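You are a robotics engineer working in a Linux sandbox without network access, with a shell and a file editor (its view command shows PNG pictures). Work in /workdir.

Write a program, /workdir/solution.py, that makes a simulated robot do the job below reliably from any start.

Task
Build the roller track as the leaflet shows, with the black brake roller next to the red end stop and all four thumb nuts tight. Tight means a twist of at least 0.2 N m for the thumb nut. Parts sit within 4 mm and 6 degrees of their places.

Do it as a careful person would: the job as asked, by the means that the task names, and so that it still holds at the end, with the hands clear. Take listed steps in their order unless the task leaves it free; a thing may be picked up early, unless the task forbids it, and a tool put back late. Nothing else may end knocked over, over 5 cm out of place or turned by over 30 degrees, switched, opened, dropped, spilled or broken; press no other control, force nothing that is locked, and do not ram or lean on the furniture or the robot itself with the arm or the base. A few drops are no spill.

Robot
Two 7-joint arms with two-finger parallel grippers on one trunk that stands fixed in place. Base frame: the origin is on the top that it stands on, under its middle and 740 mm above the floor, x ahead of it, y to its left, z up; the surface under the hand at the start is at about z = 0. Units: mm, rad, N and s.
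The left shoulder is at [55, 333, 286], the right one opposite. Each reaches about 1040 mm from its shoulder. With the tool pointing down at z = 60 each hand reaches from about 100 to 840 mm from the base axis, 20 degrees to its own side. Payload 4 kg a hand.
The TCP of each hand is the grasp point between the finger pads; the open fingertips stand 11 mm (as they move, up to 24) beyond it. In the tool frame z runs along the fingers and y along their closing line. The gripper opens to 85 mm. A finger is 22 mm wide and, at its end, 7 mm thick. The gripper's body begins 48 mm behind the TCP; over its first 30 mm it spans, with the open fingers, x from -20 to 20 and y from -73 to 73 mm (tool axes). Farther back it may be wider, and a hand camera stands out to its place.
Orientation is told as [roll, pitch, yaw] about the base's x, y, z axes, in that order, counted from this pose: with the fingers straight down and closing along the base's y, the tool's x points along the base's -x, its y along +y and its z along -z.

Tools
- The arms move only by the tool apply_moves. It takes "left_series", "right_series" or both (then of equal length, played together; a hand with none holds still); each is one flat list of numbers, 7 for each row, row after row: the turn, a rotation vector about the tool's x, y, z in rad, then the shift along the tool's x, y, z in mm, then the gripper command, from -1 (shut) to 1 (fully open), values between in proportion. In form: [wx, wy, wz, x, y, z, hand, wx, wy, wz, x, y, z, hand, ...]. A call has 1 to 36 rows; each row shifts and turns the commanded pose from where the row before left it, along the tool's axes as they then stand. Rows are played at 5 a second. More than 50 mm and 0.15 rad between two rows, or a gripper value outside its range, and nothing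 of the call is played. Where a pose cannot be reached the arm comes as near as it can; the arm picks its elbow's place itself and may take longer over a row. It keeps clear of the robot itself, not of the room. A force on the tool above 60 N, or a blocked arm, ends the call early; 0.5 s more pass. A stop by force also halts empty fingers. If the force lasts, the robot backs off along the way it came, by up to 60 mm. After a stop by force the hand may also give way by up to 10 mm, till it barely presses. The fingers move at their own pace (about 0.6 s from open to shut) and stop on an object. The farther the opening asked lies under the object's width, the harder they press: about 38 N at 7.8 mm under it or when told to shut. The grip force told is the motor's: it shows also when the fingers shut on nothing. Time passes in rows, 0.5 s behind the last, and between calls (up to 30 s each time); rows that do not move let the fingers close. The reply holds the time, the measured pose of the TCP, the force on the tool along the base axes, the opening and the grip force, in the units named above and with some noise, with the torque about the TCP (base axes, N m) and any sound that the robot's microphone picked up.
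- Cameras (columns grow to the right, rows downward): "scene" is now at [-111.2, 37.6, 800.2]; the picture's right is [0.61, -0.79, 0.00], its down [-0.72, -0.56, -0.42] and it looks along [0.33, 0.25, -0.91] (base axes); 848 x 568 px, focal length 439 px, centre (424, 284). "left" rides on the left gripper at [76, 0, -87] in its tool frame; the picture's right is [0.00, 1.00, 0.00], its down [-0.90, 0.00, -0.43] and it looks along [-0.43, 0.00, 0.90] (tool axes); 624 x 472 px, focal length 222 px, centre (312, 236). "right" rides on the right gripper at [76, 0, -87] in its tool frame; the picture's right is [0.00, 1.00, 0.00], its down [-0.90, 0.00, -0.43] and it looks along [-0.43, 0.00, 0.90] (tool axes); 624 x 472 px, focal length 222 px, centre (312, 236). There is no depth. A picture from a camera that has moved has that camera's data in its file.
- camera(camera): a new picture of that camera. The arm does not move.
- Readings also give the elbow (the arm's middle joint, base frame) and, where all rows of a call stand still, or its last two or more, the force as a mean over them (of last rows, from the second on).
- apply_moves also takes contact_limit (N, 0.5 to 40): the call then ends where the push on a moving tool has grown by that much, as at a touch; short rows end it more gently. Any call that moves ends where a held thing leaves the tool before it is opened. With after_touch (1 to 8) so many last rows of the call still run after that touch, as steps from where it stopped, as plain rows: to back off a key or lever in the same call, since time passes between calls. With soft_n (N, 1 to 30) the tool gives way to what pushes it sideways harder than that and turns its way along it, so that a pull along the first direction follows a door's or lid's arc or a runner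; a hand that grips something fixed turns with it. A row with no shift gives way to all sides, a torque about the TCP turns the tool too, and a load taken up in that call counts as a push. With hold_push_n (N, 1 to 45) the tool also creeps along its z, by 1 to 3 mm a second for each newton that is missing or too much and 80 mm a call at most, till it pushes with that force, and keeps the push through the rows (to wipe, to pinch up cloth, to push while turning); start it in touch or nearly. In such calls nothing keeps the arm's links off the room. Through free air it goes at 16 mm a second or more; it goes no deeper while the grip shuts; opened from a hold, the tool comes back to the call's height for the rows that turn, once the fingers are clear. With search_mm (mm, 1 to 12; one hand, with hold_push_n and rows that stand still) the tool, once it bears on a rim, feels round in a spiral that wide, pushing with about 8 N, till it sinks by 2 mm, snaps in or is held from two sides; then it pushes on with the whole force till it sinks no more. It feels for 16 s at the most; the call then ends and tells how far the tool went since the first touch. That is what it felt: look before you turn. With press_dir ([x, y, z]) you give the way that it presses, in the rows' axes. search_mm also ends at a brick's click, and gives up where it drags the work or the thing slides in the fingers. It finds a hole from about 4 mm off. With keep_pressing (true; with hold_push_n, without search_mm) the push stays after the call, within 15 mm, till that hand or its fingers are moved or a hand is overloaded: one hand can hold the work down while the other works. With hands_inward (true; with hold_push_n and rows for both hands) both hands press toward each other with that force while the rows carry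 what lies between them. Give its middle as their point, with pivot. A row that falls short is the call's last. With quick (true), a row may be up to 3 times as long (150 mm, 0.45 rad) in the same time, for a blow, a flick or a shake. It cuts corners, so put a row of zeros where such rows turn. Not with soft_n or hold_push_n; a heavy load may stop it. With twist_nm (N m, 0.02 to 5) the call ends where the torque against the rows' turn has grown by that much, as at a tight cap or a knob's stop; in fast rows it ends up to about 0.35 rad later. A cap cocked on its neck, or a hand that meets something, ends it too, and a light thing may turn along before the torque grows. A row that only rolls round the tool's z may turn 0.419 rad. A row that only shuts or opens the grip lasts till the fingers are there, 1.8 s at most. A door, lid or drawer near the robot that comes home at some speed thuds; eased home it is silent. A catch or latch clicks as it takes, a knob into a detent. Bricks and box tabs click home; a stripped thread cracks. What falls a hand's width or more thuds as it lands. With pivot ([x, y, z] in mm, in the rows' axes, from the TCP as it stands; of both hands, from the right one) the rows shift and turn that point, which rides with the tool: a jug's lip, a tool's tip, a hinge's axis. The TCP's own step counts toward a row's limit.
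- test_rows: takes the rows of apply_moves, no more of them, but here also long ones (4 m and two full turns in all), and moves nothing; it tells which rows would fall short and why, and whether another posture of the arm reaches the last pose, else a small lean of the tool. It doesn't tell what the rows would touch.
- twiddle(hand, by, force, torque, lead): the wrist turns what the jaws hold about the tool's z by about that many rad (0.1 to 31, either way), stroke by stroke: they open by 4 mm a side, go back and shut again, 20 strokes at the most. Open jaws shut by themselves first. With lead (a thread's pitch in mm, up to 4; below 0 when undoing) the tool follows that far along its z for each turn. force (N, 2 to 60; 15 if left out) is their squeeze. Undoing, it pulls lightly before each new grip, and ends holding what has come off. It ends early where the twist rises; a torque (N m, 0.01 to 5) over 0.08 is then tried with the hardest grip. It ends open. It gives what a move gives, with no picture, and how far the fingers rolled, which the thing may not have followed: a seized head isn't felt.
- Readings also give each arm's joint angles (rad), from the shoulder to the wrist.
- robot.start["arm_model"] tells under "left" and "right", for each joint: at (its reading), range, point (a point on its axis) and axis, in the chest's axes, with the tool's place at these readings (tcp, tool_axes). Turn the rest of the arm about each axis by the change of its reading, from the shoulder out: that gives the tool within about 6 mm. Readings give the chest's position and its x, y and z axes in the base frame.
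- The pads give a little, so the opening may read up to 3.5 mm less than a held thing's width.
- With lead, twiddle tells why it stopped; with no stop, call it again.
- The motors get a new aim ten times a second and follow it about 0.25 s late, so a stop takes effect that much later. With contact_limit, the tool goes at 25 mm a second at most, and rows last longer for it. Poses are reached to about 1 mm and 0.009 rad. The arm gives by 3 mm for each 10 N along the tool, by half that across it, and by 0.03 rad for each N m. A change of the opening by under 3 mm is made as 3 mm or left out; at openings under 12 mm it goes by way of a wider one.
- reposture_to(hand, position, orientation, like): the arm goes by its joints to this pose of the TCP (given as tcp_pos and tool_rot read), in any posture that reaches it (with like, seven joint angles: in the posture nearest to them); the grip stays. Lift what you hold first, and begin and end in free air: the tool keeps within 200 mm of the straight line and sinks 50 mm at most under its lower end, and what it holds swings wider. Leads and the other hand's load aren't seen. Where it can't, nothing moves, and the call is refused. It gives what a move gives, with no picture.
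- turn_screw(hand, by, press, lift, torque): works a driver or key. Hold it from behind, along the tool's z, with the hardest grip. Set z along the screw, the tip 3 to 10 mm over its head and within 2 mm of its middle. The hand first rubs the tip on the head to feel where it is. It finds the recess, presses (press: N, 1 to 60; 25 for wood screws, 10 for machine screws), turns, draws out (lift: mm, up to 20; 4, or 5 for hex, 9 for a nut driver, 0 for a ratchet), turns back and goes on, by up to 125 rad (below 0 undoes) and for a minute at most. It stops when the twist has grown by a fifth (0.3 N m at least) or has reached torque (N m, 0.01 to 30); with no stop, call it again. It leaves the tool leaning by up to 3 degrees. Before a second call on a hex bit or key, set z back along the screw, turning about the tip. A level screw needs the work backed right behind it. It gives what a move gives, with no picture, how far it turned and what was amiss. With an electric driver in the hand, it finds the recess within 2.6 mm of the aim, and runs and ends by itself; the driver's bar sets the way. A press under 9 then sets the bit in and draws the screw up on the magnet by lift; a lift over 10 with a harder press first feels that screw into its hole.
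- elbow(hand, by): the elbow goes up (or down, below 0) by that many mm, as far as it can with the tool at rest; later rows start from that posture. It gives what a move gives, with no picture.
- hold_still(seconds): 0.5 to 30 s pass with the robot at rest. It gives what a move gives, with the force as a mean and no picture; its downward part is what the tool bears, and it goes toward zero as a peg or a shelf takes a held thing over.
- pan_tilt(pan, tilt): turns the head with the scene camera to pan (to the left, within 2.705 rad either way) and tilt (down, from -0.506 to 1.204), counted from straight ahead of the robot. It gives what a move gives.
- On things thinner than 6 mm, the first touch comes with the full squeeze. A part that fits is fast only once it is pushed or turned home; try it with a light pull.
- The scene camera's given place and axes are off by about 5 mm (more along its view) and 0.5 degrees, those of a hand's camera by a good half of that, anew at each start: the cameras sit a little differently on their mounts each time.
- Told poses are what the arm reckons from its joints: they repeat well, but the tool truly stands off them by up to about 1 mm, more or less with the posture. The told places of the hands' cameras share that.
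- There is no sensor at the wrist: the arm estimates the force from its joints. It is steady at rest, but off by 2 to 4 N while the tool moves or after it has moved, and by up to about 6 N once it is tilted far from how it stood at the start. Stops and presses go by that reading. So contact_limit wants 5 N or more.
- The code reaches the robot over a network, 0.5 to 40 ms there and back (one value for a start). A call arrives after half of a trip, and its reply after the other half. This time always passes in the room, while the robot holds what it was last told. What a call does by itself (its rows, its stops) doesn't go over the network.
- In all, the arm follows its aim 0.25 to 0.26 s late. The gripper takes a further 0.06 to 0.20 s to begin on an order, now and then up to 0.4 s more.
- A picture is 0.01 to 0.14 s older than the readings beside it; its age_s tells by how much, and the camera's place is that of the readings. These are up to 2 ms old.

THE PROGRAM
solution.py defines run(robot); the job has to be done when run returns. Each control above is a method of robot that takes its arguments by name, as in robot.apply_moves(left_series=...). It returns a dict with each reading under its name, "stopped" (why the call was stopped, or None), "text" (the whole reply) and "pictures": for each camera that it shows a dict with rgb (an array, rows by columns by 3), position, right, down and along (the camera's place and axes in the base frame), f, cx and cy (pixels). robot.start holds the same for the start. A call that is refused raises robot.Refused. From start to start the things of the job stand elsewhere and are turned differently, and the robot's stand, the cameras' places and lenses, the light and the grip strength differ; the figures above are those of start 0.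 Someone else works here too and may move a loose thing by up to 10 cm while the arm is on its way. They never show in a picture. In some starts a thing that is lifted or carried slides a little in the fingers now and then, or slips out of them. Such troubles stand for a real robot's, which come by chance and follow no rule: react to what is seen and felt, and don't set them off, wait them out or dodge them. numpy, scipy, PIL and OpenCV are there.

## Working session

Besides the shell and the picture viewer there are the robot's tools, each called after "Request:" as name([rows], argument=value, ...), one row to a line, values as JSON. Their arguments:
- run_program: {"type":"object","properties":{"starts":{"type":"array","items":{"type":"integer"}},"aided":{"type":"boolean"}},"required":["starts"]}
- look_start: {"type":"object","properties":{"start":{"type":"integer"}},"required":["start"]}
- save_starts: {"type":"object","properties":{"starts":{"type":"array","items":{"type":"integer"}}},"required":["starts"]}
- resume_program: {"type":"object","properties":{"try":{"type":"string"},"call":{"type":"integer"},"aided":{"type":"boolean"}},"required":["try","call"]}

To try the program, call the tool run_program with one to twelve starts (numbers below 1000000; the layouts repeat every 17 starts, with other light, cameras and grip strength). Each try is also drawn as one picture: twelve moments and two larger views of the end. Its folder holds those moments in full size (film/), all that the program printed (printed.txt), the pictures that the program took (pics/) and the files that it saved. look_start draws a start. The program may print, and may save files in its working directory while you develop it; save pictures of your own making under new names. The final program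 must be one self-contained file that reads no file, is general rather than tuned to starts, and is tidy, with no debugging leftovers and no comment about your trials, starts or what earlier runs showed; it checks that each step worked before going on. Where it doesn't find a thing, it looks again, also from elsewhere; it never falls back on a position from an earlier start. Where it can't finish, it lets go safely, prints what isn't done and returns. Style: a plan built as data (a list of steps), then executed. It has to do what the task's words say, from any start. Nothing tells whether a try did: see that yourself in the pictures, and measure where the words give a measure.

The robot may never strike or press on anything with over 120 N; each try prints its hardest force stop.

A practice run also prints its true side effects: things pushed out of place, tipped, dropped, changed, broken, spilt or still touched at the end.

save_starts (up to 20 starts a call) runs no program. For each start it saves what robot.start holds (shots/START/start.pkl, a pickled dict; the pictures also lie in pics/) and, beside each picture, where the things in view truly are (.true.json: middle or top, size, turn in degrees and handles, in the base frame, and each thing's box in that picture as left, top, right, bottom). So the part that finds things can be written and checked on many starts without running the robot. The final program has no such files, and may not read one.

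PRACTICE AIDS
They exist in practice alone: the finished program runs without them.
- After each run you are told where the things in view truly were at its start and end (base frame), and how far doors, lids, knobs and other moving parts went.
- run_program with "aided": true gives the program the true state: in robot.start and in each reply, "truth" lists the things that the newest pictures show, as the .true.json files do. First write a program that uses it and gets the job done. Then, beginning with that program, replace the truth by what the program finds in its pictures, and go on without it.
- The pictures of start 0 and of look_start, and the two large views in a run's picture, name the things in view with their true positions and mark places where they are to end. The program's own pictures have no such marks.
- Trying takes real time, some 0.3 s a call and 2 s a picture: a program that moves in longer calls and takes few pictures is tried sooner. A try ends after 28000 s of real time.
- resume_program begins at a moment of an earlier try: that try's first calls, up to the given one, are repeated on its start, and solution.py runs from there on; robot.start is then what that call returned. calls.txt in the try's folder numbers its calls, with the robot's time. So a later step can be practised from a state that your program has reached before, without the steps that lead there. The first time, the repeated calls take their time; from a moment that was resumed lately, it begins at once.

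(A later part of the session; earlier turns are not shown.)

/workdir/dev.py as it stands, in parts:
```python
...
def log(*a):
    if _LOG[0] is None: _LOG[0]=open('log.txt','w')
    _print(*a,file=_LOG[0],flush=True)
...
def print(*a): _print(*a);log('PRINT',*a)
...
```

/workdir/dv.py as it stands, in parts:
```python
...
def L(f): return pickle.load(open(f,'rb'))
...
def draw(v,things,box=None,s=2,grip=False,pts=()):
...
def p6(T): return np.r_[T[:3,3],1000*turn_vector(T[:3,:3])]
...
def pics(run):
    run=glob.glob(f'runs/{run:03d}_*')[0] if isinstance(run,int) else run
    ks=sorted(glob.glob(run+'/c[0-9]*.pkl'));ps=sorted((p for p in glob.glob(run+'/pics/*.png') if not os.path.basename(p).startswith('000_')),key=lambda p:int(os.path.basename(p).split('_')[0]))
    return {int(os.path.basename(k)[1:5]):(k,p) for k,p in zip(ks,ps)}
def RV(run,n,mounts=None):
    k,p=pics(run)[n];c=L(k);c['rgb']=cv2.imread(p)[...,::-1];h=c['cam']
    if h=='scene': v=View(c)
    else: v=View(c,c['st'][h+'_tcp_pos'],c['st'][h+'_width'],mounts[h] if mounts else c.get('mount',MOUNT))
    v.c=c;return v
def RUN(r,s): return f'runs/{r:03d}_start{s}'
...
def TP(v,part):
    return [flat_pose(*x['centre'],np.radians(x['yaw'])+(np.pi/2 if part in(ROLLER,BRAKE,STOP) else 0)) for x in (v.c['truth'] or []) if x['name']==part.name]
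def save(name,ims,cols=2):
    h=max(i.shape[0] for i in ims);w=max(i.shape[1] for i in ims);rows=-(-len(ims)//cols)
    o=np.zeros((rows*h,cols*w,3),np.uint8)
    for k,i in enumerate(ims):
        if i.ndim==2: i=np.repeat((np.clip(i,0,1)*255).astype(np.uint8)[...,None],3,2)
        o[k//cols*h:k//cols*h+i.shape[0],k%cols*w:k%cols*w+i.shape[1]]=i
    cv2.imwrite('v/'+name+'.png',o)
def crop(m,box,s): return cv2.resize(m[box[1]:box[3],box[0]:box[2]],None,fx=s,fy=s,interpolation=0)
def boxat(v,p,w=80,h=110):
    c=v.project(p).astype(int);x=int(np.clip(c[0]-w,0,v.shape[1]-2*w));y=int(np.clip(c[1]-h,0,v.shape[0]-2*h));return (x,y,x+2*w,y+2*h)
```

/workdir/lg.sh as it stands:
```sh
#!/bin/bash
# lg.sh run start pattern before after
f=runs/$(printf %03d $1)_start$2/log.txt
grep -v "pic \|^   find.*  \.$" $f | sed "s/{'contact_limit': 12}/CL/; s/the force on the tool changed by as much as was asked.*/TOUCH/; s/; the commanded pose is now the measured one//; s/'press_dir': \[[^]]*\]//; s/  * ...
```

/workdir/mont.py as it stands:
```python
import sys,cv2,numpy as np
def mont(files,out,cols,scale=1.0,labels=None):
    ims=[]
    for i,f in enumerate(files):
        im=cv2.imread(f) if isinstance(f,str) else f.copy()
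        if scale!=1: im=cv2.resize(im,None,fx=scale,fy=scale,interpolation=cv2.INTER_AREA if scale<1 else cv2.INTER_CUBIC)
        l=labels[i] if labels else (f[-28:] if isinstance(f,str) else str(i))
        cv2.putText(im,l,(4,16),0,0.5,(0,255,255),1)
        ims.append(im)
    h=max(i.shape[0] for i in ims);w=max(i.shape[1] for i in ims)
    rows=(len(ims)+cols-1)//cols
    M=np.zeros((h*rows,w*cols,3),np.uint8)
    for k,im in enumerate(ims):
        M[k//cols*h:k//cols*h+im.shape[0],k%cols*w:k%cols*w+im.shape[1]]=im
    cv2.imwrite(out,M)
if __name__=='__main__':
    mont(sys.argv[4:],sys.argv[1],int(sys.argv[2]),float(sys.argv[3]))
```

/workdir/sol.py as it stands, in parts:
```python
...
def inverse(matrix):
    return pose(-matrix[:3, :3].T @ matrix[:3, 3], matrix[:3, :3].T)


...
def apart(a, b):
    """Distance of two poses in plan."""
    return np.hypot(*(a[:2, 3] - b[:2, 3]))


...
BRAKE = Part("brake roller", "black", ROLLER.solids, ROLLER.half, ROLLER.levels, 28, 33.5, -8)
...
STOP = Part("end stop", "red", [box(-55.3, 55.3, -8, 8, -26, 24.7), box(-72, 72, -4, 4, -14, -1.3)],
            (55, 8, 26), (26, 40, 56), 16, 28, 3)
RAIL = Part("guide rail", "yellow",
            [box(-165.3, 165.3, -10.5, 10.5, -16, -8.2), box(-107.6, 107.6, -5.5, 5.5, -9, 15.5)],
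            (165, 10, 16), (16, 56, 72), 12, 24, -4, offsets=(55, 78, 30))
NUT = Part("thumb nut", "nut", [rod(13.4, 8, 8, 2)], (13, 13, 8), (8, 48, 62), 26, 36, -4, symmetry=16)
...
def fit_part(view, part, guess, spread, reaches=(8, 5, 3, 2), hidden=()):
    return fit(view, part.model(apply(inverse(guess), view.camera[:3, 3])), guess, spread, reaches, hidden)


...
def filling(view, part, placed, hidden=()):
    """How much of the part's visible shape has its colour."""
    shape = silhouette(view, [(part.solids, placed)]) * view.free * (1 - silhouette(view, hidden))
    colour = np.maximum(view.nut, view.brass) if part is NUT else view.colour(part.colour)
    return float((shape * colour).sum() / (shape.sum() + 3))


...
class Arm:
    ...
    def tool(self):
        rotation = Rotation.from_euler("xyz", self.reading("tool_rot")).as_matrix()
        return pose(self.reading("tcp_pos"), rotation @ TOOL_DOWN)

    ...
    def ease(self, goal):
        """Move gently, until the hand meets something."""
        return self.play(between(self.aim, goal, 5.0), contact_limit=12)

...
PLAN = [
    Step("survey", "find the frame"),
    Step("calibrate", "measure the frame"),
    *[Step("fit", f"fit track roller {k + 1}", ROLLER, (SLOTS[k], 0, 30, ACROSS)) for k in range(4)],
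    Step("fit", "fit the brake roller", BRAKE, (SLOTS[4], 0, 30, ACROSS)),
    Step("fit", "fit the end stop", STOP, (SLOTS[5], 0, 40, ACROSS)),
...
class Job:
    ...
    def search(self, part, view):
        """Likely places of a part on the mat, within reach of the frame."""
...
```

```bash
cd /workdir && W=170 ./lg.sh 15 6 "did not get the nut" 8 2 3; echo; grep -h -B1 "did not get the nut" runs/015_*/log.txt | grep -o "w [0-9.]* [0-9.]*" | tr '\n' ';'; echo; W=200 ./lg.sh 15 19 "rail is not in its seat" 16 14
```

```text
 stroke 4.8 -
 [295 l 15 t=472.6] [371.1 622.5 78. ] w 24.9 35.8 F [ -4.3 -15.6 4.2] Tz -0.02 q [-0. 1. 1.3 -1.4] 
 [296 l 13 t=476.7] [372.8 620.4 77.4] w 24.9 35.8 F [ 4.8 -14.9 2.4] Tz 0.05 q [-1.4 0.9 -1.1 1.5] 
 stroke 4.8 -
 [297 l 16 t=482.7] [367.2 622.2 76.7] w 24.9 35.3 F [ -7.6 -18.1 4.1] Tz -0.08 q [-0.1 0.8 1.1 -1.6] 
 [298 l 13 t=486.8] [372.4 616.3 76.1] w 24.9 35.3 F [ 2.2 -24.4 4.1] Tz 0.05 q [-1.4 0.9 -1.1 1.5] 
 stroke 4.8 -
 [299 l 12 t=492.6] [367.8 644.3 78.3] w 0.0 25.7 F [-3.5 5.4 -2. ] Tz 0.09 q [-0.2 0.7 0.8 -0.4] 
PRINT tighten thumb nut 2: the fingers did not get the nut
 [300 l 1 t=494.0] [367.8 644.6 78.4] w 33.9 0.1 F [-1.3 -0.7 -2.3] Tz 0.11 q [-0.2 0.7 0.8 -0.4] 
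 [301 l 2 t=494.9] [369.2 638.6 112.7] w 33.9 0.0 F [-1.5 -1.9 -1.1] Tz -0.05 q [-0.2 0.7 0.9 -0.4] 
--
 stroke 4.8 -
 [344 l 15 t=619.6] [375.1 621.8 76.1] w 25.2 36.0 F [-0.5 1.7 -1.9] Tz -0.08 q [-0.1 0.8 1. -1.6] 
 [345 l 13 t=623.7] [372.9 620.9 77.1] w 25.2 35.9 F [-7.9 -4.4 0.9] Tz 0.39 q [-1.4 0.9 -1.1 1.5] 
 stroke 4.8 -
 [346 l 15 t=629.6] [376.6 621.8 75.5] w 25.2 35.4 F [-0.6 -1.8 0.1] Tz -0.12 q [-0. 0.9 1.1 -1.5] 
 [347 l 13 t=633.6] [372. 609.6 73.3] w 24.9 35.7 F [-12.1 -23.9 -1.5] Tz 0.23 q [-1.4 1. -1.2 1.5] 
 stroke 4.8 -
 [348 l 13 t=638.8] [364.9 626.7 77.8] w 21.6 26.3 F [-24.2 -14.7 4.1] Tz -0.03 q [-0.3 0.7 0.7 -0.6] 
PRINT tighten thumb nut 2: the fingers did not get the nut
 [349 l 1 t=641.2] [365.2 629.5 84.7] w 35.1 0.8 F [-1.4 1.2 5.7] Tz 0.07 q [-0.3 0.7 0.7 -0.7] 
 [350 l 2 t=642.3] [377.8 632.5 114.1] w 33.9 0.1 F [-0.4 -1. -0.6] Tz 0.0 q [-0.2 0.6 0.8 -0.7] 
--
 stroke 4.8 -
 [456 l 15 t=903.7] [375.9 315.2 77.6] w 24.9 35.5 F [12.4 9.1 -0.9] Tz 0.02 q [ 0.7 0.6 0.9 -1.6] 
 [457 l 13 t=907.7] [376.4 320.4 76.9] w 24.9 35.6 F [17.4 21.4 -0.5] Tz -0.01 q [-0.7 0.7 -1. 1.4] 
 stroke 4.8 -
 [458 l 15 t=913.4] [376.8 313.6 79.5] w 24.9 36.1 F [15.9 12.1 1.6] Tz -0.08 q [ 0.9 0.7 1.2 -1.3] 
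 [459 l 13 t=917.5] [377.1 321.4 78.9] w 24.9 35.9 F [27.4 28.3 -0.5] Tz 0.13 q [-0.7 0.7 -1.1 1.4] 
 stroke 4.8 -
 [460 l 15 t=922.5] [379.1 301.4 76.1] w 20.4 35.1 F [27.9 -8.2 -2.2] Tz -0.26 q [ 0.5 0.5 0.5 -1.4] 
PRINT tighten thumb nut 4: the fingers did not get the nut
 [461 l 1 t=923.4] [372.3 302.9 75.1] w 36.3 8.2 F [18.5 -3.7 -7.5] Tz -0.25 q [ 0.5 0.5 0.5 -1.4] 
 [462 l 2 t=924.3] [360.7 304.4 108.4] w 33.9 0.1 F [-0.2 -0.4 -1.4] Tz 0.0 q [ 0.5 0.4 0.6 -1.5] 

w 0.0 15.6;w 0.0 16.3;w 21.3 21.4;w 0.0 17.2;w 0.0 33.6;w 0.0 24.9;w 0.0 24.6;w 0.0 20.8;w 0.8 23.3;w 0.0 24.1;w 0.0 24.6;w 0.0 23.3;w 20.9 24.6;w 20.0 25.1;w 0.0 20.1;w 0.0 14.6;w 0.0 20.5;w 0.0 20.2;w 22.1 34.8;w 22.4 34.8;w 22.1 34.5;w 0.0 25.7;w 21.6 26.3;w 20.4 35.1;w 21.6 35.7;
 measure_load [-55.2 -0.4 19.7 0.1 -1.8 -1.4] change [-0.2 -0.2 -4. ] err [0.4 0.4 0.1] 0.2
 seat_in [ 0.3 0.2 -0.1 0. 0. 2.5]
 [146 l 1 t=179.6] [373.3 327.8 104.3] w 12.0 24.4 F [-1.1 -0.6 -0.3] Tz -0.02 q [-0.1 0.4 -0.1 -1.7] 
 [147 l 3 t=180.7] [372.5 326. 104.6] w 12.0 23.9 F [-1.9 0.2 -2.5] Tz -0.04 q [-0.1 0.4 -0.1 -1.7] 
 [148 l 3 t=181.8] [372.6 326.3 104.7] w 12.0 23.7 F [-0.4 1. -1.5] Tz 0.06 q [-0.1 0.4 -0.1 -1.7] 
 [149 l 3 t=182.9] [372.8 325.9 104.5] w 12.0 23.8 F [-2.6 0. -0.8] Tz 0.03 q [-0.1 0.4 -0.1 -1.7] 
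 [150 l 3 t=184.0] [372.7 325.8 105.1] w 12.0 23.9 F [-1.4 0.6 0. ] Tz -0.05 q [-0.1 0.4 -0.1 -1.7] 
 [151 l 5 t=185.5] CL [372.9 325.9 83.2] w 12.0 23.7 F [-1.9 0.9 -1. ] Tz -0.09 q [-0.1 0.4 -0.1 -1.7] 
 [152 l 1 t=186.2] CL [373.6 325.5 84. ] w 12.0 24.3 F [-1.5 0.8 -2.9] Tz 0.03 q [-0.1 0.4 -0.1 -1.7] 
 [153 l 3 t=187.5] CL [373.9 325.6 81.4] w 12.0 23.9 F [-0.1 0.3 -0.7] Tz -0.16 q [-0. 0.4 -0.1 -1.7] stopped in row 3 (left hand): TOUCH
 [154 l 4 t=188.8] {'hold_push_n': 8, } [373.9 325.6 81.3] w 12.0 23.5 F [-1.8 0.2 5.6] Tz -0.07 q [-0. 0.4 -0.1 -1.7] 
 [155 l 4 t=193.6] {'hold_push_n': 8, , 'search_mm': 4} [372.5 326.7 75.6] w 12.0 23.7 F [-2. -0.5 0.9] Tz -0.08 q [-0.1 0.4 -0.1 -1.6] the left tool went since the first touch: [-1.3, 1.3, -5.7] | st
 [156 l 1 t=194.5] [372.5 326.7 75.5] w 24.3 0.1 F [-0.7 1. -0.5] Tz -0.03 q [-0.1 0.4 -0.1 -1.6] 
 [157 l 2 t=195.4] [372.7 326.5 110.9] w 24.3 0.0 F [-1.5 -0.9 -1.5] Tz 0.03 q [-0.1 0.3 -0.1 -1.6] 
 seat_in [0.5 0.4 0.3 0. 0. 1.9]
 seated fit guide rail 1 NONE err [-0.5 -0. -0. ] 0.2
PRINT fit guide rail 1: the guide rail is not in its seat
 [159 l 1 t=196.4] [372.7 326.5 110.9] w 34.4 0.1 F [-1.6 -0.8 -1.7] Tz 0.04 q [-0.1 0.3 -0.1 -1.6] 
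 [160 l 2 t=197.3] [372.7 326.5 146.3] w 34.4 0.0 F [-1.7 2.4 -0.7] Tz -0.01 q [-0.2 0.3 -0.2 -1.6] 
 find guide rail 0.75 [371.2 269.4 39.9 89.9 7.7] err [ -1.8 -1.6 -16.1] -0.1 .
 choose left -7.04 [371.2 269.4 39.9 -90.1 -7.7] lean -0.0 off -55 relay False
 [163 l 3 t=199.0] [371.4 320.9 109.8] w 24.3 0.0 F [ 0.2 2.3 -0.9] Tz 0.02 q [ 0.1 0.4 -0. -2. ] 
 find guide rail 0.77 [371.2 269. 42.4 89.9 7.3] err [ -1.8 -2. -13.6] -0.1 .
 choose left -7.11 [371.2 269. 42.4 -90.1 -7.3] lean -0.0 off -55 relay False
 seat_in [ 0.1 -0. 0.1 0. 0. 2.1]
 seated fit guide rail 1 NONE err [-0.5 -0. -0. ] 0.2
 [166 l 1 t=200.1] [371.3 321.3 101.8] w 24.3 0.1 F [-1.2 -0.1 -0.6] Tz -0.09 q [ 0.1 0.4 -0. -1.9] 
 [167 l 7 t=202.0] CL [371.4 321.1 69. ] w 24.3 0.1 F [ 0. -0.8 -1. ] Tz -0.01 q [ 0.1 0.5 -0. -2. ] 
 [168 l 1 t=202.9] [371.7 321. 69. ] w 21.1 23.9 F [-0.7 0. -2.1] Tz -0.01 q [ 0.1 0.5 -0. -2. ] 
PRINT fit guide rail 1: the fingers did not get the guide rail
 [169 l 1 t=203.8] [371. 320.5 69. ] w 34.4 0.0 F [-2.3 -0.4 0.9] Tz -0.04 q [ 0.2 0.5 -0. -2. ] 
```

```bash
cd /workdir && cat > _t.py <<'EOF'
from dv import *
ims=[]
for s,n in ((19,158),):
    v=RV(RUN(15,s),n);F=v.c['frame'];S=L(RUN(15,s)+'/s08.pkl')
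    built=[(PLAN[i].part.body,T) for i,T in S['fitted'].items()]
    T=min(TP(v,RAIL),key=lambda T:apart(T,F))
    for hid in (built,[]):
        P,sh=fit_part(v,RAIL,T,[3,3,4,.001,.04,.02],(8,5,3,2),hid)
        print(p6(inverse(T)@P),sh,filling(v,RAIL,P))
    ims+=[draw(v,[(RAIL.solids,T)],box=(200,0,420,400),s=3),draw(v,[(RAIL.solids,P)],box=(200,0,420,400),s=3),crop(v.yellow,(200,0,420,400),3)]
save('a',ims,3)
EOF
python3 _t.py
```

```text
[ -0.95   1.78  -3.48  -0.   -26.52  -5.57] 0.66 0.9539633989334106
[ -1.42   1.03  -2.49   0.   -36.68   1.95] 0.6973684210526315 0.9527668356895447
```

View /workdir/v/a.png

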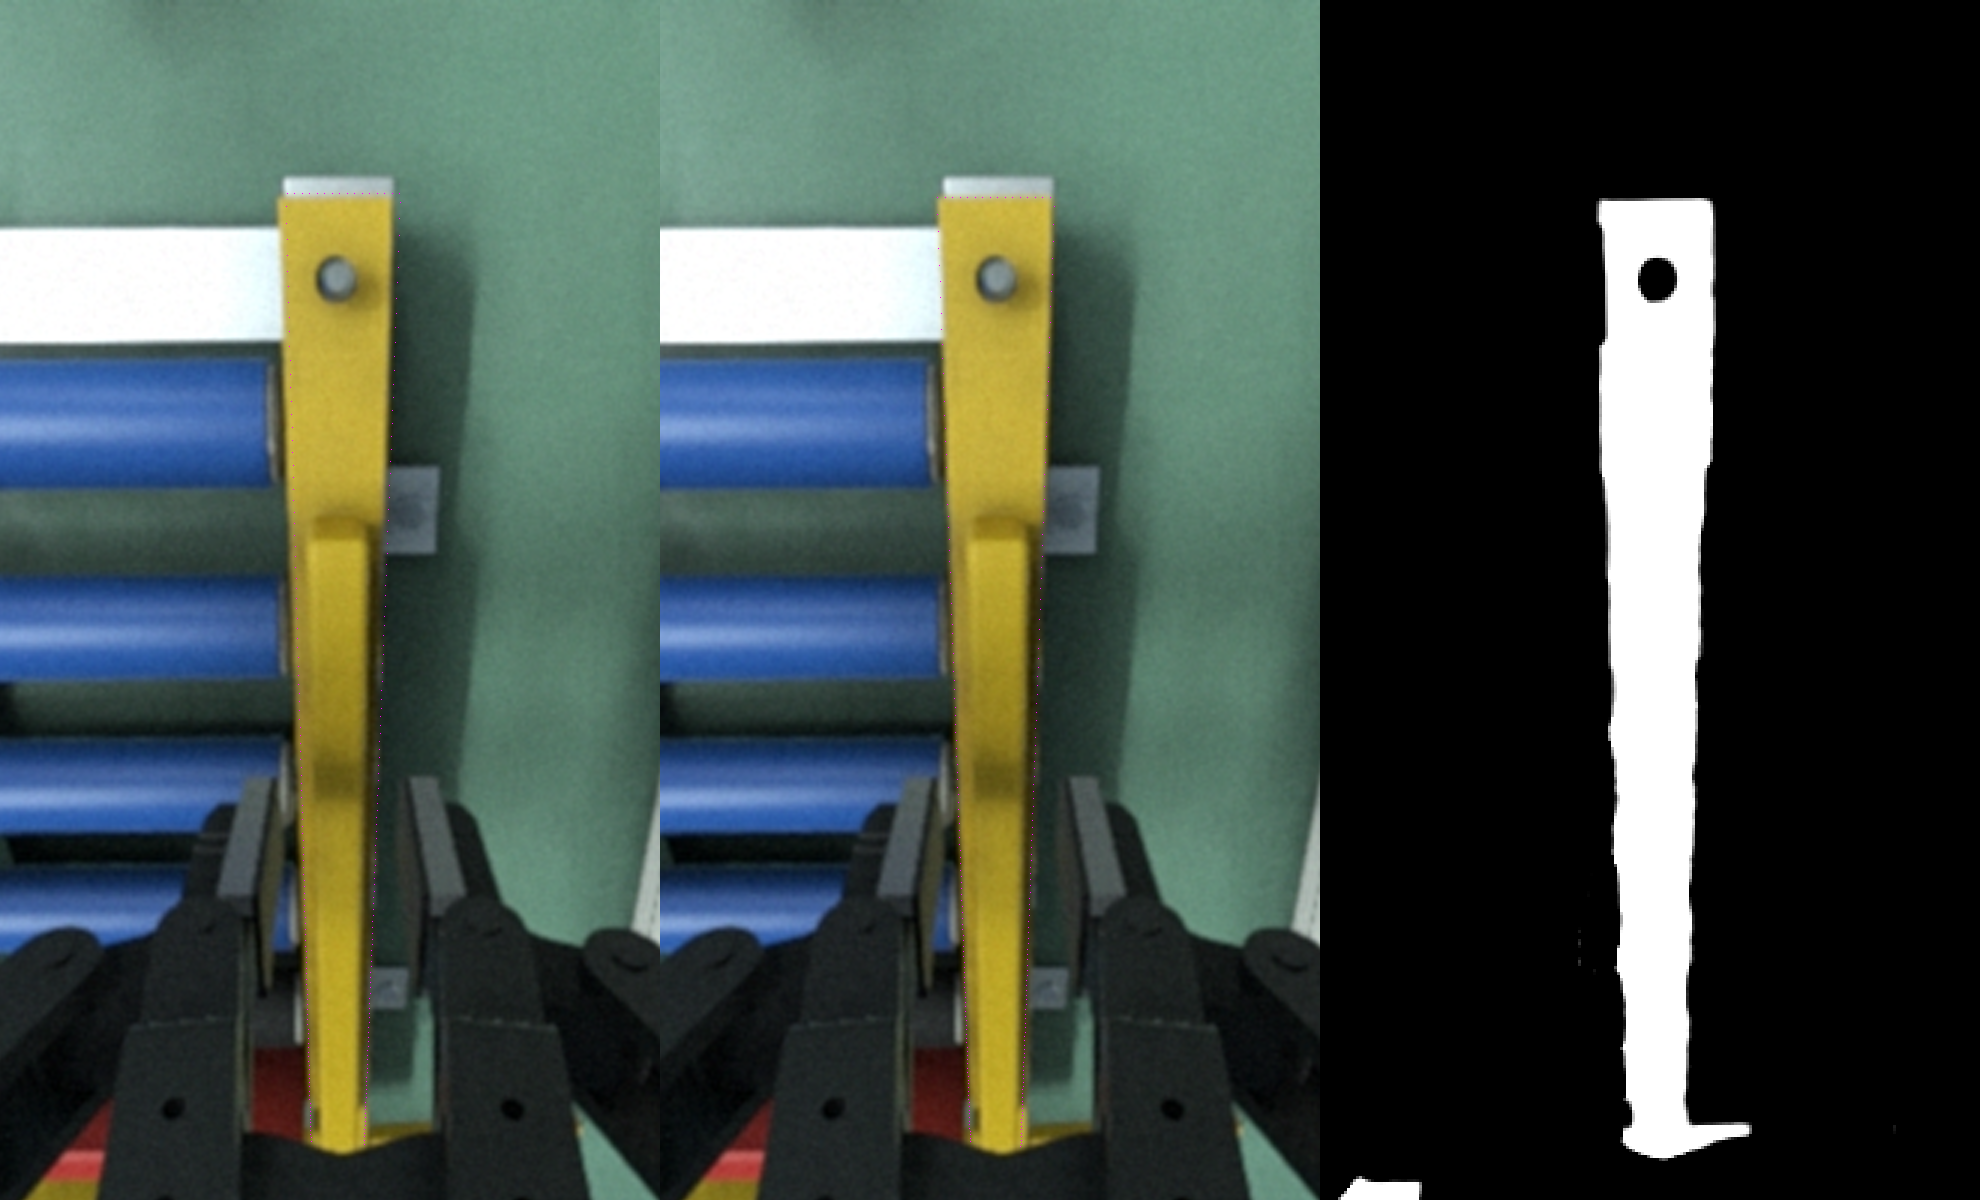

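```bash
cd /workdir && W=230 ./lg.sh 15 14 "rail is not in its seat" 18 22 | cut -c1-200; echo; W=150 ./lg.sh 15 19 "came down on" 9 8
```

```text
 [130 r 7 t=165.3] CL [ 481.6 -362. 35.5] w 24.3 0.1 F [ 1.7 -1.2 0.5] Tz 0.14 q [-0. 0.7 0.1 -2.2] 
 [131 r 1 t=166.4] [ 481.9 -362.8 35.8] w 12.0 20.8 F [ 0.2 -0.5 0.9] Tz 0.13 q [-0. 0.7 0.1 -2.2] 
 measure_load [-55.7 0.1 19.8 -0. -0.8 -0.8] change [-0.4 -0.1 -0.8] err [ 0.1 0.7 -0.2] 0.1
 [133 r 18 t=170.6] [ 377.3 -167.1 122.8] w 12.0 20.6 F [ 1.6 -2. -1.5] Tz 0.08 q [ 0.2 0.4 -0.4 -1.5] 
 measure_load [-55.7 0.4 20.1 -0.1 -1.3 -2.1] change [-0. -0.3 -0.5] err [-0.2 0.2 -0.2] -0.1
 seat_in [1.1 0. 0.1 0. 0. 1. ]
 [135 r 1 t=171.4] [ 395.1 -150.5 105.6] w 12.0 21.1 F [ 1.6 -0.4 -1.5] Tz -0.01 q [ 0.2 0.5 -0.4 -1.5] 
 [136 r 3 t=172.6] [ 396.2 -150.8 105.6] w 12.0 20.8 F [ 1.6 0. -1.5] Tz -0.04 q [ 0.2 0.5 -0.4 -1.5] 
 [137 r 3 t=173.7] [ 395.4 -149.8 105.4] w 12.0 21.0 F [ 1. -0.7 -1.4] Tz 0.07 q [ 0.2 0.5 -0.4 -1.5] 
 [138 r 5 t=175.2] CL [ 395. -150. 84.5] w 12.0 20.7 F [ 0.1 -0.9 -0.3] Tz 0.08 q [ 0.2 0.5 -0.3 -1.6] 
 [139 r 1 t=175.9] CL [ 395.8 -149.2 84.1] w 12.0 20.7 F [-0.8 -1.5 0.1] Tz 0.17 q [ 0.3 0.5 -0.3 -1.6] 
 [140 r 2 t=177.0] CL [ 395.9 -149.2 83.6] w 12.0 21.1 F [-0.1 -2.9 1.3] Tz -0.17 q [ 0.3 0.5 -0.3 -1.6] stopped in row 2 (right hand): TOUCH
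 [141 r 4 t=178.3] {'hold_push_n': 8, } [ 395.9 -149.1 83.6] w 12.0 21.0 F [-0.9 -3.4 6.6] Tz 0.01 q [ 0.3 0.5 -0.3 -1.6] 
 [142 r 4 t=182.5] {'hold_push_n': 8, , 'search_mm': 4} [ 394. -150.4 75.6] w 12.0 20.7 F [ 0.4 -0.5 0.3] Tz -0.04 q [ 0.2 0.6 -0.3 -1.5] the right tool went since the first touch: [-1.9, -1.2, -8.0] 
 [143 r 1 t=183.4] [ 394. -150.5 75.6] w 24.3 0.0 F [-0.1 -1. 0.4] Tz 0.03 q [ 0.2 0.6 -0.3 -1.5] 
 [144 r 2 t=184.3] [ 394.2 -150.4 110.1] w 24.3 0.0 F [ 2.1 -0.3 -1.9] Tz -0.08 q [ 0.2 0.5 -0.4 -1.5] 
 seat_in [1.3 0.2 0.4 0. 0. 1.9]
 seated fit guide rail 1 NONE err [ 0.3 0.7 -0. ] -0.0
PRINT fit guide rail 1: the guide rail is not in its seat
 [146 r 1 t=185.5] [ 394.3 -150.4 110.6] w 34.4 0.0 F [ 2. -0.5 -1.4] Tz -0.08 q [ 0.2 0.5 -0.4 -1.5] 
 [147 r 2 t=186.4] [ 393.8 -150.5 145.5] w 34.4 0.1 F [ 1.9 -0.8 -1.2] Tz -0.01 q [ 0.2 0.4 -0.4 -1.5] 
 find guide rail 0.74 [ 358.3 -116. 16.5 135. 0. ] err [ 3.3 -5. -39.5] -0.0; 0.74 [ 396. -357.5 14.8 28.3 0. ] err [57. 29.5 -1.2] 0.3 .
 choose right -6.98 [ 358.3 -116. 16.5 135. 0. ] lean -0.0 off -55 relay False
 [150 r 2 t=188.0] [ 397.2 -155. 110.1] w 24.3 0.1 F [ 1.3 -1.1 -0.3] Tz 0.04 q [ 0.2 0.5 -0.3 -1.5] 
 find guide rail 0.80 [ 353.7 -111.1 46.2 135.3 -4.1] err [-1.3 -0.1 -9.8] 0.3 .
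 choose right -7.21 [ 353.7 -111.1 46.2 135.3 -4.1] lean -0.0 off -55 relay False
 seat_in [1.5 0.2 0.5 0. 0. 0.9]
 seated fit guide rail 1 NONE err [ 0.3 0.7 -0. ] -0.0
 [153 r 1 t=189.2] [ 392.2 -149. 103. ] w 24.3 0.1 F [ 2.3 -2.3 0.3] Tz -0.05 q [ 0.3 0.5 -0.3 -1.6] 
 [154 r 7 t=191.1] CL [ 391.9 -149.2 70. ] w 24.3 0.1 F [ 1. -1.9 0.1] Tz 0.21 q [ 0.4 0.5 -0.2 -1.7] 
 [155 r 1 t=192.0] [ 392.9 -148. 73. ] w 12.0 20.7 F [ 2. -2.6 5.8] Tz 0.0 q [ 0.4 0.5 -0.2 -1.7] 
 measure_load [-55.9 0.4 22.9 -0.1 1.4 -2. ] change [0.3 0. 1.4] err [-0.7 -0. -9.7] 0.3
 [157 r 3 t=193.2] CL [ 392.3 -149. 81.9] w 12.0 20.6 F [ 2.5 -0.8 -1.8] Tz 0.06 q [ 0.4 0.5 -0.3 -1.7] 
 [158 r 6 t=195.0] [ 378.3 -166.7 125.7] w 12.0 20.3 F [ 1.9 0. -1.8] Tz -0.13 q [ 0.2 0.4 -0.3 -1.5] 
 measure_load [-55.9 0.8 23.3 -0.2 4.9 -4. ] change [ 0. -0.4 3.5] err [ -1.6 0.6 -10.3] -0.0
 seat_in [1.3 0.2 0.3 0. 0. 1. ]
 [160 r 1 t=195.8] [ 396.9 -150.3 108.2] w 12.0 20.8 F [ 0.8 -1. 0. ] Tz 0.11 q [ 0.2 0.5 -0.3 -1.5] 
 [161 r 3 t=196.9] [ 396.1 -150.5 108.7] w 12.0 21.1 F [ 1.6 -0.5 -0.7] Tz 0.12 q [ 0.2 0.5 -0.3 -1.5] 
 [162 r 5 t=198.4] CL [ 395.8 -150.3 86.5] w 12.0 20.2 F [ 2.1 -0.1 -0.1] Tz -0.05 q [ 0.3 0.5 -0.3 -1.5] 
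 [163 r 1 t=199.1] CL [ 396.8 -149.3 87.4] w 12.0 20.7 F [ 0.5 -0.8 0.7] Tz -0.16 q [ 0.3 0.5 -0.3 -1.5] 
 [164 r 3 t=200.3] CL [ 396.6 -149.4 80.3] w 12.0 20.6 F [-1.7 -0.3 6. ] Tz -0.02 q [ 0.3 0.5 -0.3 -1.5] 

 choose left -0.49 [ 299. 634.9 15.4 -154.1 0. ] lean -0.2 off -4 relay False
 [55 l 9 t=81.4] [303. 637.4 108.6] w 33.6 0.0 F [-2.1 1.6 -0.8] Tz 0.03 q [-1.1 0.6 -0.4 0.1] 
 find track roller 0.80 [302.8 632. 19.1 25.8 -0. ] err [-2.2 -1. -2.9] -0.2; 0.76 [283.3 671.4 18.5 25.9 0. ] err [-2.7 0.4 -3.5] -0.1 .
 choose left -1.13 [ 302.8 632. 19.1 -154.2 0. ] lean -0.2 off -4 relay False
 find track roller 0.76 [283.3 671.4 18.5 25.9 0. ] err [-2.7 0.4 -3.5] -0.1 .
 find brake roller 0.75 [319.9 597.7 19.3 26. -0. ] err [-1.1 -1.3 -2.7] 0.0 .
 [58 l 2 t=82.9] [305.7 635.5 69. ] w 33.6 0.1 F [-3.7 0.4 -0.6] Tz -0.02 q [-1.1 0.7 -0.3 0.1] 
 [59 l 7 t=85.0] CL [306.2 637. 45.2] w 33.3 0.1 F [0.1 2. 0.8] Tz -0.08 q [-1. 0.7 -0.3 0. ] stopped in row 7 (left hand): TOUCH
 [60 l 2 t=86.2] CL [305.8 636.8 44. ] w 33.3 0.1 F [0.2 3.2 0.3] Tz -0.02 q [-1. 0.7 -0.3 0. ] stopped in row 2 (left hand): TOUCH
PRINT fit track roller 3: the fingers came down on something
 [61 l 1 t=87.1] [306.2 635.4 44.2] w 40.0 0.1 F [-1.4 1.7 0.2] Tz 0.04 q [-1. 0.7 -0.3 0. ] 
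 [62 l 4 t=88.4] [305.3 635.7 108.5] w 40.3 0.2 F [-2.1 0.9 0. ] Tz -0.01 q [-1.1 0.6 -0.4 0.1] 
 find track roller 0.80 [301.9 633.9 19. 25.9 -0. ] err [-2.1 -0.1 -3. ] -0.1; 0.73 [282.4 673.5 18.9 26.4 0. ] err [-2.6 0.5 -3.1] 0.4 .
 choose left -1.12 [ 301.9 633.9 19. -154.1 0. ] lean -0.2 off -4 relay False
 [65 l 2 t=89.7] [305.2 634.7 109. ] w 33.3 0.0 F [-1.2 0. -1.3] Tz 0.05 q [-1.1 0.6 -0.4 0.1] 
 find track roller 0.80 [301.8 633.8 18.4 25.9 -0. ] err [-2.2 -0.2 -3.6] -0.1; 0.77 [282.3 673.5 18.5 26.4 -0. ] err [-2.7 0.5 -3.5] 0.4 .
 choose left -1.13 [ 301.8 633.8 18.4 -154.1 0. ] lean -0.2 off -4 relay False
 find track roller 0.77 [282.3 673.5 18.5 26.4 -0. ] err [-2.7 0.5 -3.5] 0.4 .
```

```bash
cd /workdir && grep -A40 "== 18" runs/015_start11/log.txt | grep "seated\|pic" | cut -c1-130; cat > _t.py <<'EOF'
from dv import *
import re
for run in sorted(glob.glob('runs/015_*')):
    t=open(run+'/log.txt').read()
    sec=t[t.index('== 4 '):t.index('== 5 ')] if '== 5 ' in t else ''
    for k in (2,3,4,5):
        sec=t[t.index(f'== {k} '):t.index(f'== {k+1} ')]
        lines=sec.split('\n');last=None
        for i,l in enumerate(lines):
            m=re.search(r'\[(\d+) pic',l)
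            if m: last=int(m.group(1))
            if 'contact_limit' in l and re.search(r'w 3[2-4]',l):
                c=L(f'{run}/c{last:04d}.pkl');p=np.array(re.search(r'\} \[([^]]*)\]',l).group(1).split(),float)
                R=[x for x in c['truth'] if x['name']=='track roller'];B=[x for x in c['truth'] if x['name']=='brake roller']
                r=min(R,key=lambda x:np.linalg.norm(np.array(x['centre'])-p))
                if not B or np.linalg.norm(np.subtract(B[0]['centre'],r['centre']))>40: continue
                a=np.radians(r['yaw']);n=np.array([np.cos(a),np.sin(a),0]);n*=np.sign(n@np.subtract(r['centre'],B[0]['centre']))
                print(run[9:],f"gap {n@np.subtract(r['centre'],B[0]['centre'])-28:.1f} off {n@(p-r['centre']):.1f} z {p[2]}",re.search(r'w (\S+)',l).group(1),'STOP' if 'stopped' in l else '')
EOF
python3 _t.py
```

```text
   [374 pic left]
   seated fit track roller 1 [ 0.3  0.8 -2.4  0.  -1.8 -1.5] err [ 0.6  1.2 -2.5] -0.2
   seated fit track roller 2 [ -0.8  -0.1  -1.2  -0.  -10.5  -7.5] err [ 0.4  0.4 -1.3] -0.6
   seated fit track roller 3 [ 0.6 -0.2 -2.2 -0.  -7.6 -3.2] err [-0.3  0.3 -2.3] -0.3
   seated fit track roller 4 [ 0.7 -0.8 -2.6  0.  -2.9 -3.1] err [-0.3 -0.3 -2.7] -0.3
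   seated fit the brake roller [ 0.5 -1.3  1.8  0.  12.6 -4.8] err [ 1.3 -0.8  1.6] -0.4
   seated fit the end stop NONE err [ 0.7  0.5 -0.1] -0.2
   seated fit guide rail 1 [ 0.  -0.4  1.6 -0.   2.5 -0.2] err [0.7 0.3 1.5] -0.2
   seated fit guide rail 2 [ 2.  -1.3 -0.9 -0.1 -3.1  1.6] err [-0.3 -0.4 -1. ] -0.1
   seated fit thumb nut 1 NONE err [0.4 0.6 5.9]
   seated fit thumb nut 2 [ 2.2  0.5 -4.6 -0.  -0.  -0.5] err [ 1.  -1.9  1.3]
   seated fit thumb nut 3 [ 0.2  1.8 -3.3  0.   0.   0.1] err [1.4 0.4 2.6]
   seated fit thumb nut 4 [ 0.1  0.4 -3.2 -0.   0.  -0.1] err [0.  0.2 2.7]
   [376 pic left]
   seated fit the end stop NONE err [ 0.7  0.5 -0.1] -0.2
   seated fit thumb nut 1 [ 2.   0.9 -4.2  0.  -0.   0. ] err [ 1.3 -1.4  1.7]
   [378 pic left]
   seated fit the end stop NONE err [ 0.7  0.5 -0.1] -0.2
   [381 pic left]
start10 gap 9.6 off 2.2 z 45.2 33.6 STOP
start10 gap 9.6 off 3.3 z 38.1 33.3 
start11 gap 9.7 off 1.7 z 46.9 33.2 STOP
start11 gap 9.7 off 2.6 z 37.3 33.2 
start14 gap 8.7 off 2.8 z 42.3 33.6 STOP
start14 gap 8.7 off 1.9 z 35.6 33.6 
start15 gap 9.5 off 2.2 z 45.9 33.2 STOP
start15 gap 9.5 off 2.2 z 44.9 33.5 STOP
start16 gap 9.3 off 1.6 z 45.9 33.2 STOP
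start16 gap 9.3 off 2.9 z 38.7 33.2 
start19 gap 9.6 off 3.1 z 45.2 33.3 STOP
start19 gap 9.6 off 3.1 z 44.0 33.3 STOP
start20 gap 9.2 off 3.2 z 44.1 33.3 STOP
start20 gap 9.2 off 3.0 z 43.4 33.3 STOP
start25 gap 9.6 off 1.8 z 47.0 33.6 STOP
start25 gap 9.6 off 2.3 z 39.0 33.6 
start29 gap 9.3 off 5.0 z 42.9 32.7 
start29 gap 9.3 off 6.4 z 38.5 33.3 STOP
start6 gap 9.5 off 1.6 z 43.9 33.3 STOP
start6 gap 9.5 off 2.4 z 42.4 33.3 STOP
```

```bash
cd /workdir && for r in 013 015; do for d in runs/${r}_*; do echo -n "$d: "; awk '/^== 8 /{p=1} /^== 10 /{p=0} p&&/^==/{printf "| "} p&&/contact_limit/&&/w 1[12]/{match($0,/\} \[[^]]*\]/);split(substr($0,RSTART+3,RLENGTH-4),a," ");printf "%s%s ",a[3],($0~/stopped/?"!":"")} p&&/hold_push/{match($0,/\} \[[^]]*\]/);split(substr($0,RSTART+3,RLENGTH-4),a," ");printf "%s%s ",($0~/search_mm/?"S":"P"),a[3]}' $d/log.txt; echo; done; done
```

```text
runs/013_start0: 
runs/013_start1: | 76.4 | 82.6! P82.6 S77.5 
runs/013_start12: | 84.7! P84.6 S76.7 | 76.6 
runs/013_start14: 
runs/013_start15: 
runs/013_start2: | 79.5! P76.5 | 76.5 
runs/013_start3: | 85.9! P85.9 S80.5 87.2! P87.1 S86.9 86.6! P86.6 S86.6 86.8! P86.8 S86.4 39.5! 39.4 76.9 | 81.5 
runs/013_start4: | 85.4! P85.4 S77.4 | 84.8! P80.9 S76.2 
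runs/013_start5: | 84.4! P84.4 S76.2 | 86.3! P86.3 S78.4 
runs/013_start7: | 80.2! P76.5 | 76.2 
runs/013_start8: | 84.! P83.9 S75.8 | 101.3! P101.2 S83.7 100.7! P100.6 S83.5 100.6! P100.5 S87.2 44.3 44.3! 84.3! P84.2 S75.8 
runs/013_start9: | 89.7! P89.7 S88.8 88.7! P88.7 S88.2 87.7! P87.7 S87.6 35.5! 35.5! 77. | 79.2! P79.1 S75.3 
runs/015_start10: | 84.9 84.9 84.9! P84.8 S76.6 | 84.5 83.8 79. 
runs/015_start11: | 83.6 84.4 82.2! P81.7 S76.3 | 85. 84.5 83.7! P78.7 
runs/015_start14: | 84.5 84.1 83.6! P83.6 S75.6 81.9 86.5 87.4 80.3 
runs/015_start15: | 83.8 84.3 82.2! P82.2 S76.6 | 85.3 85.9 77.4 
runs/015_start16: | 84. 83.7 78.9! | 85.9 86.4 85.6! P85.4 S77.4 
runs/015_start19: | 83.2 84. 81.4! P81.3 S75.6 
runs/015_start20: | 85.2 85. 77.1 
runs/015_start25: | 83.9 84.1 81.6! P81.4 S75.6 | 85.8 85.8 85.3! P85.1 S80.2 
runs/015_start29: | 84.9 85.3 84.7! P84.6 S76.7 | 84.9 84.2 76.7 
runs/015_start6: | 82.4 83.2 81.5! P76.6 | 85.2 85. 84.5! P79.1 
```

```bash
cd /workdir && cat > _t.py <<'EOF'
from dv import *
for s in (19,20,15,6,10,25):
    run=RUN(15,s);o=[]
    for f in sorted(glob.glob(run+'/c0*.pkl'))[7:24]:
        c=L(f);B=[x['centre'] for x in c['truth'] if x['name'] in('brake roller',)];R=[x['centre'] for x in c['truth'] if x['name'] in('roller rest',)]
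        m=f'{np.array(B[0]).astype(int)}{np.array(R[0]).astype(int) if R else ""}' if B else None
        if m and (not o or o[-1][1]!=m): o.append((f[-8:-4],m))
    print(s,*[f'{a}:{b}' for a,b in o])
v=RV(RUN(15,19),56);T=TP(v,BRAKE)[0]
v2=RV(RUN(15,19),max(k for k in pics(RUN(15,19)) if k<112 and RV(RUN(15,19),k).c['load'] and RV(RUN(15,19),k).c['load'][0]=='brake roller' and RV(RUN(15,19),k).tool[2,3]<60))
save('a',[draw(v,[],box=(160,20,460,300),s=2),draw(v2,[],box=(160,20,460,300),s=2)],2)
EOF
python3 _t.py
```

```text
19 0018:[321 599  22][322 596   6] 0063:[323 594  22][322 596   6]
20 0018:[407 390  22] 0021:[407 390  22][407 387   6] 0062:[407 384  22][407 387   6] 0073:[407 384  22] 0082:[407 384  22][407 387   6]
15 0018:[165 153  22][167 151   6] 0063:[169 149  22][167 151   6]
6 0018:[228 822  22][227 819   6] 0063:[227 816  22][227 819   6]
10 0018:[308 420  22] 0021:[308 420  22][307 417   6] 0046:[307 418  22][307 417   6] 0066:[307 418  22] 0075:[307 418  22][307 417   6] 0082:[307 418  22]
25 0018:[221 618  22][222 616   6] 0078:[223 615  22][222 616   6]
```

View /workdir/v/a.png

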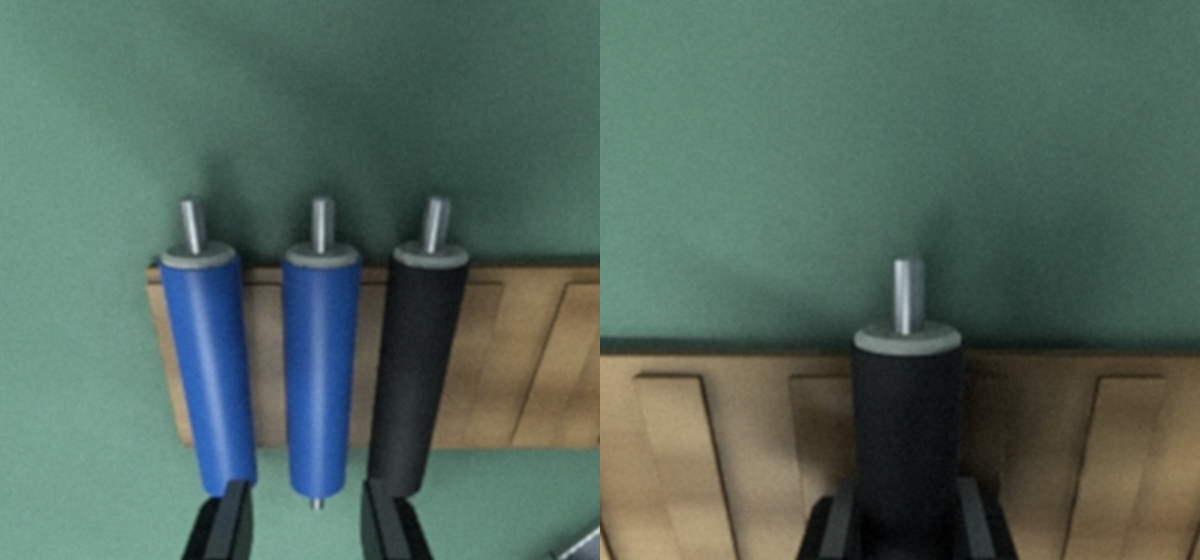

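```bash
cd /workdir && cat > _t.py <<'EOF'
from dv import *
ims=[]
for s,n in ((11,374),(11,376),(11,378)):
    v=RV(RUN(15,s),n);F=v.c['frame'];S=L(RUN(15,s)+'/s18.pkl')
    built=[(PLAN[i].part.body,T) for i,T in S['fitted'].items() if PLAN[i].part in(RAIL,NUT)]
    T=TP(v,STOP)[0]
    for hid in ([],built):
        P,sh=fit_part(v,STOP,T,[3,3,4,.001,.04,.02],(8,5,3,2),hid)
        print(p6(inverse(T)@P),sh,filling(v,STOP,P),filling(v,STOP,P,hid))
    ims+=[draw(v,[(STOP.solids,T)],box=boxat(v,T[:3,3],100,90),s=3)]
save('a',ims,3)
EOF
python3 _t.py
```

```text
[-1.5  -2.5  -3.03 -0.17  9.43 -6.79] 0.7272727272727273 0.8703746199607849 0.8703746199607849
[-0.12 -2.7  -3.52 -0.1   4.33 -2.84] 0.881578947368421 0.8667190074920654 0.9293079376220703
[0. 0. 0. 0. 0. 0.] 0.0 0.0 0.0
[0. 0. 0. 0. 0. 0.] 0.0 0.0 0.0
[-1.47 -0.96 -4.03  0.1  19.26 -3.35] 0.4339622641509434 0.8088483214378357 0.8088483214378357
[-0.16 -1.26 -2.46  0.07  4.84 -5.21] 0.4383561643835616 0.809502363204956 0.8641559481620789
```

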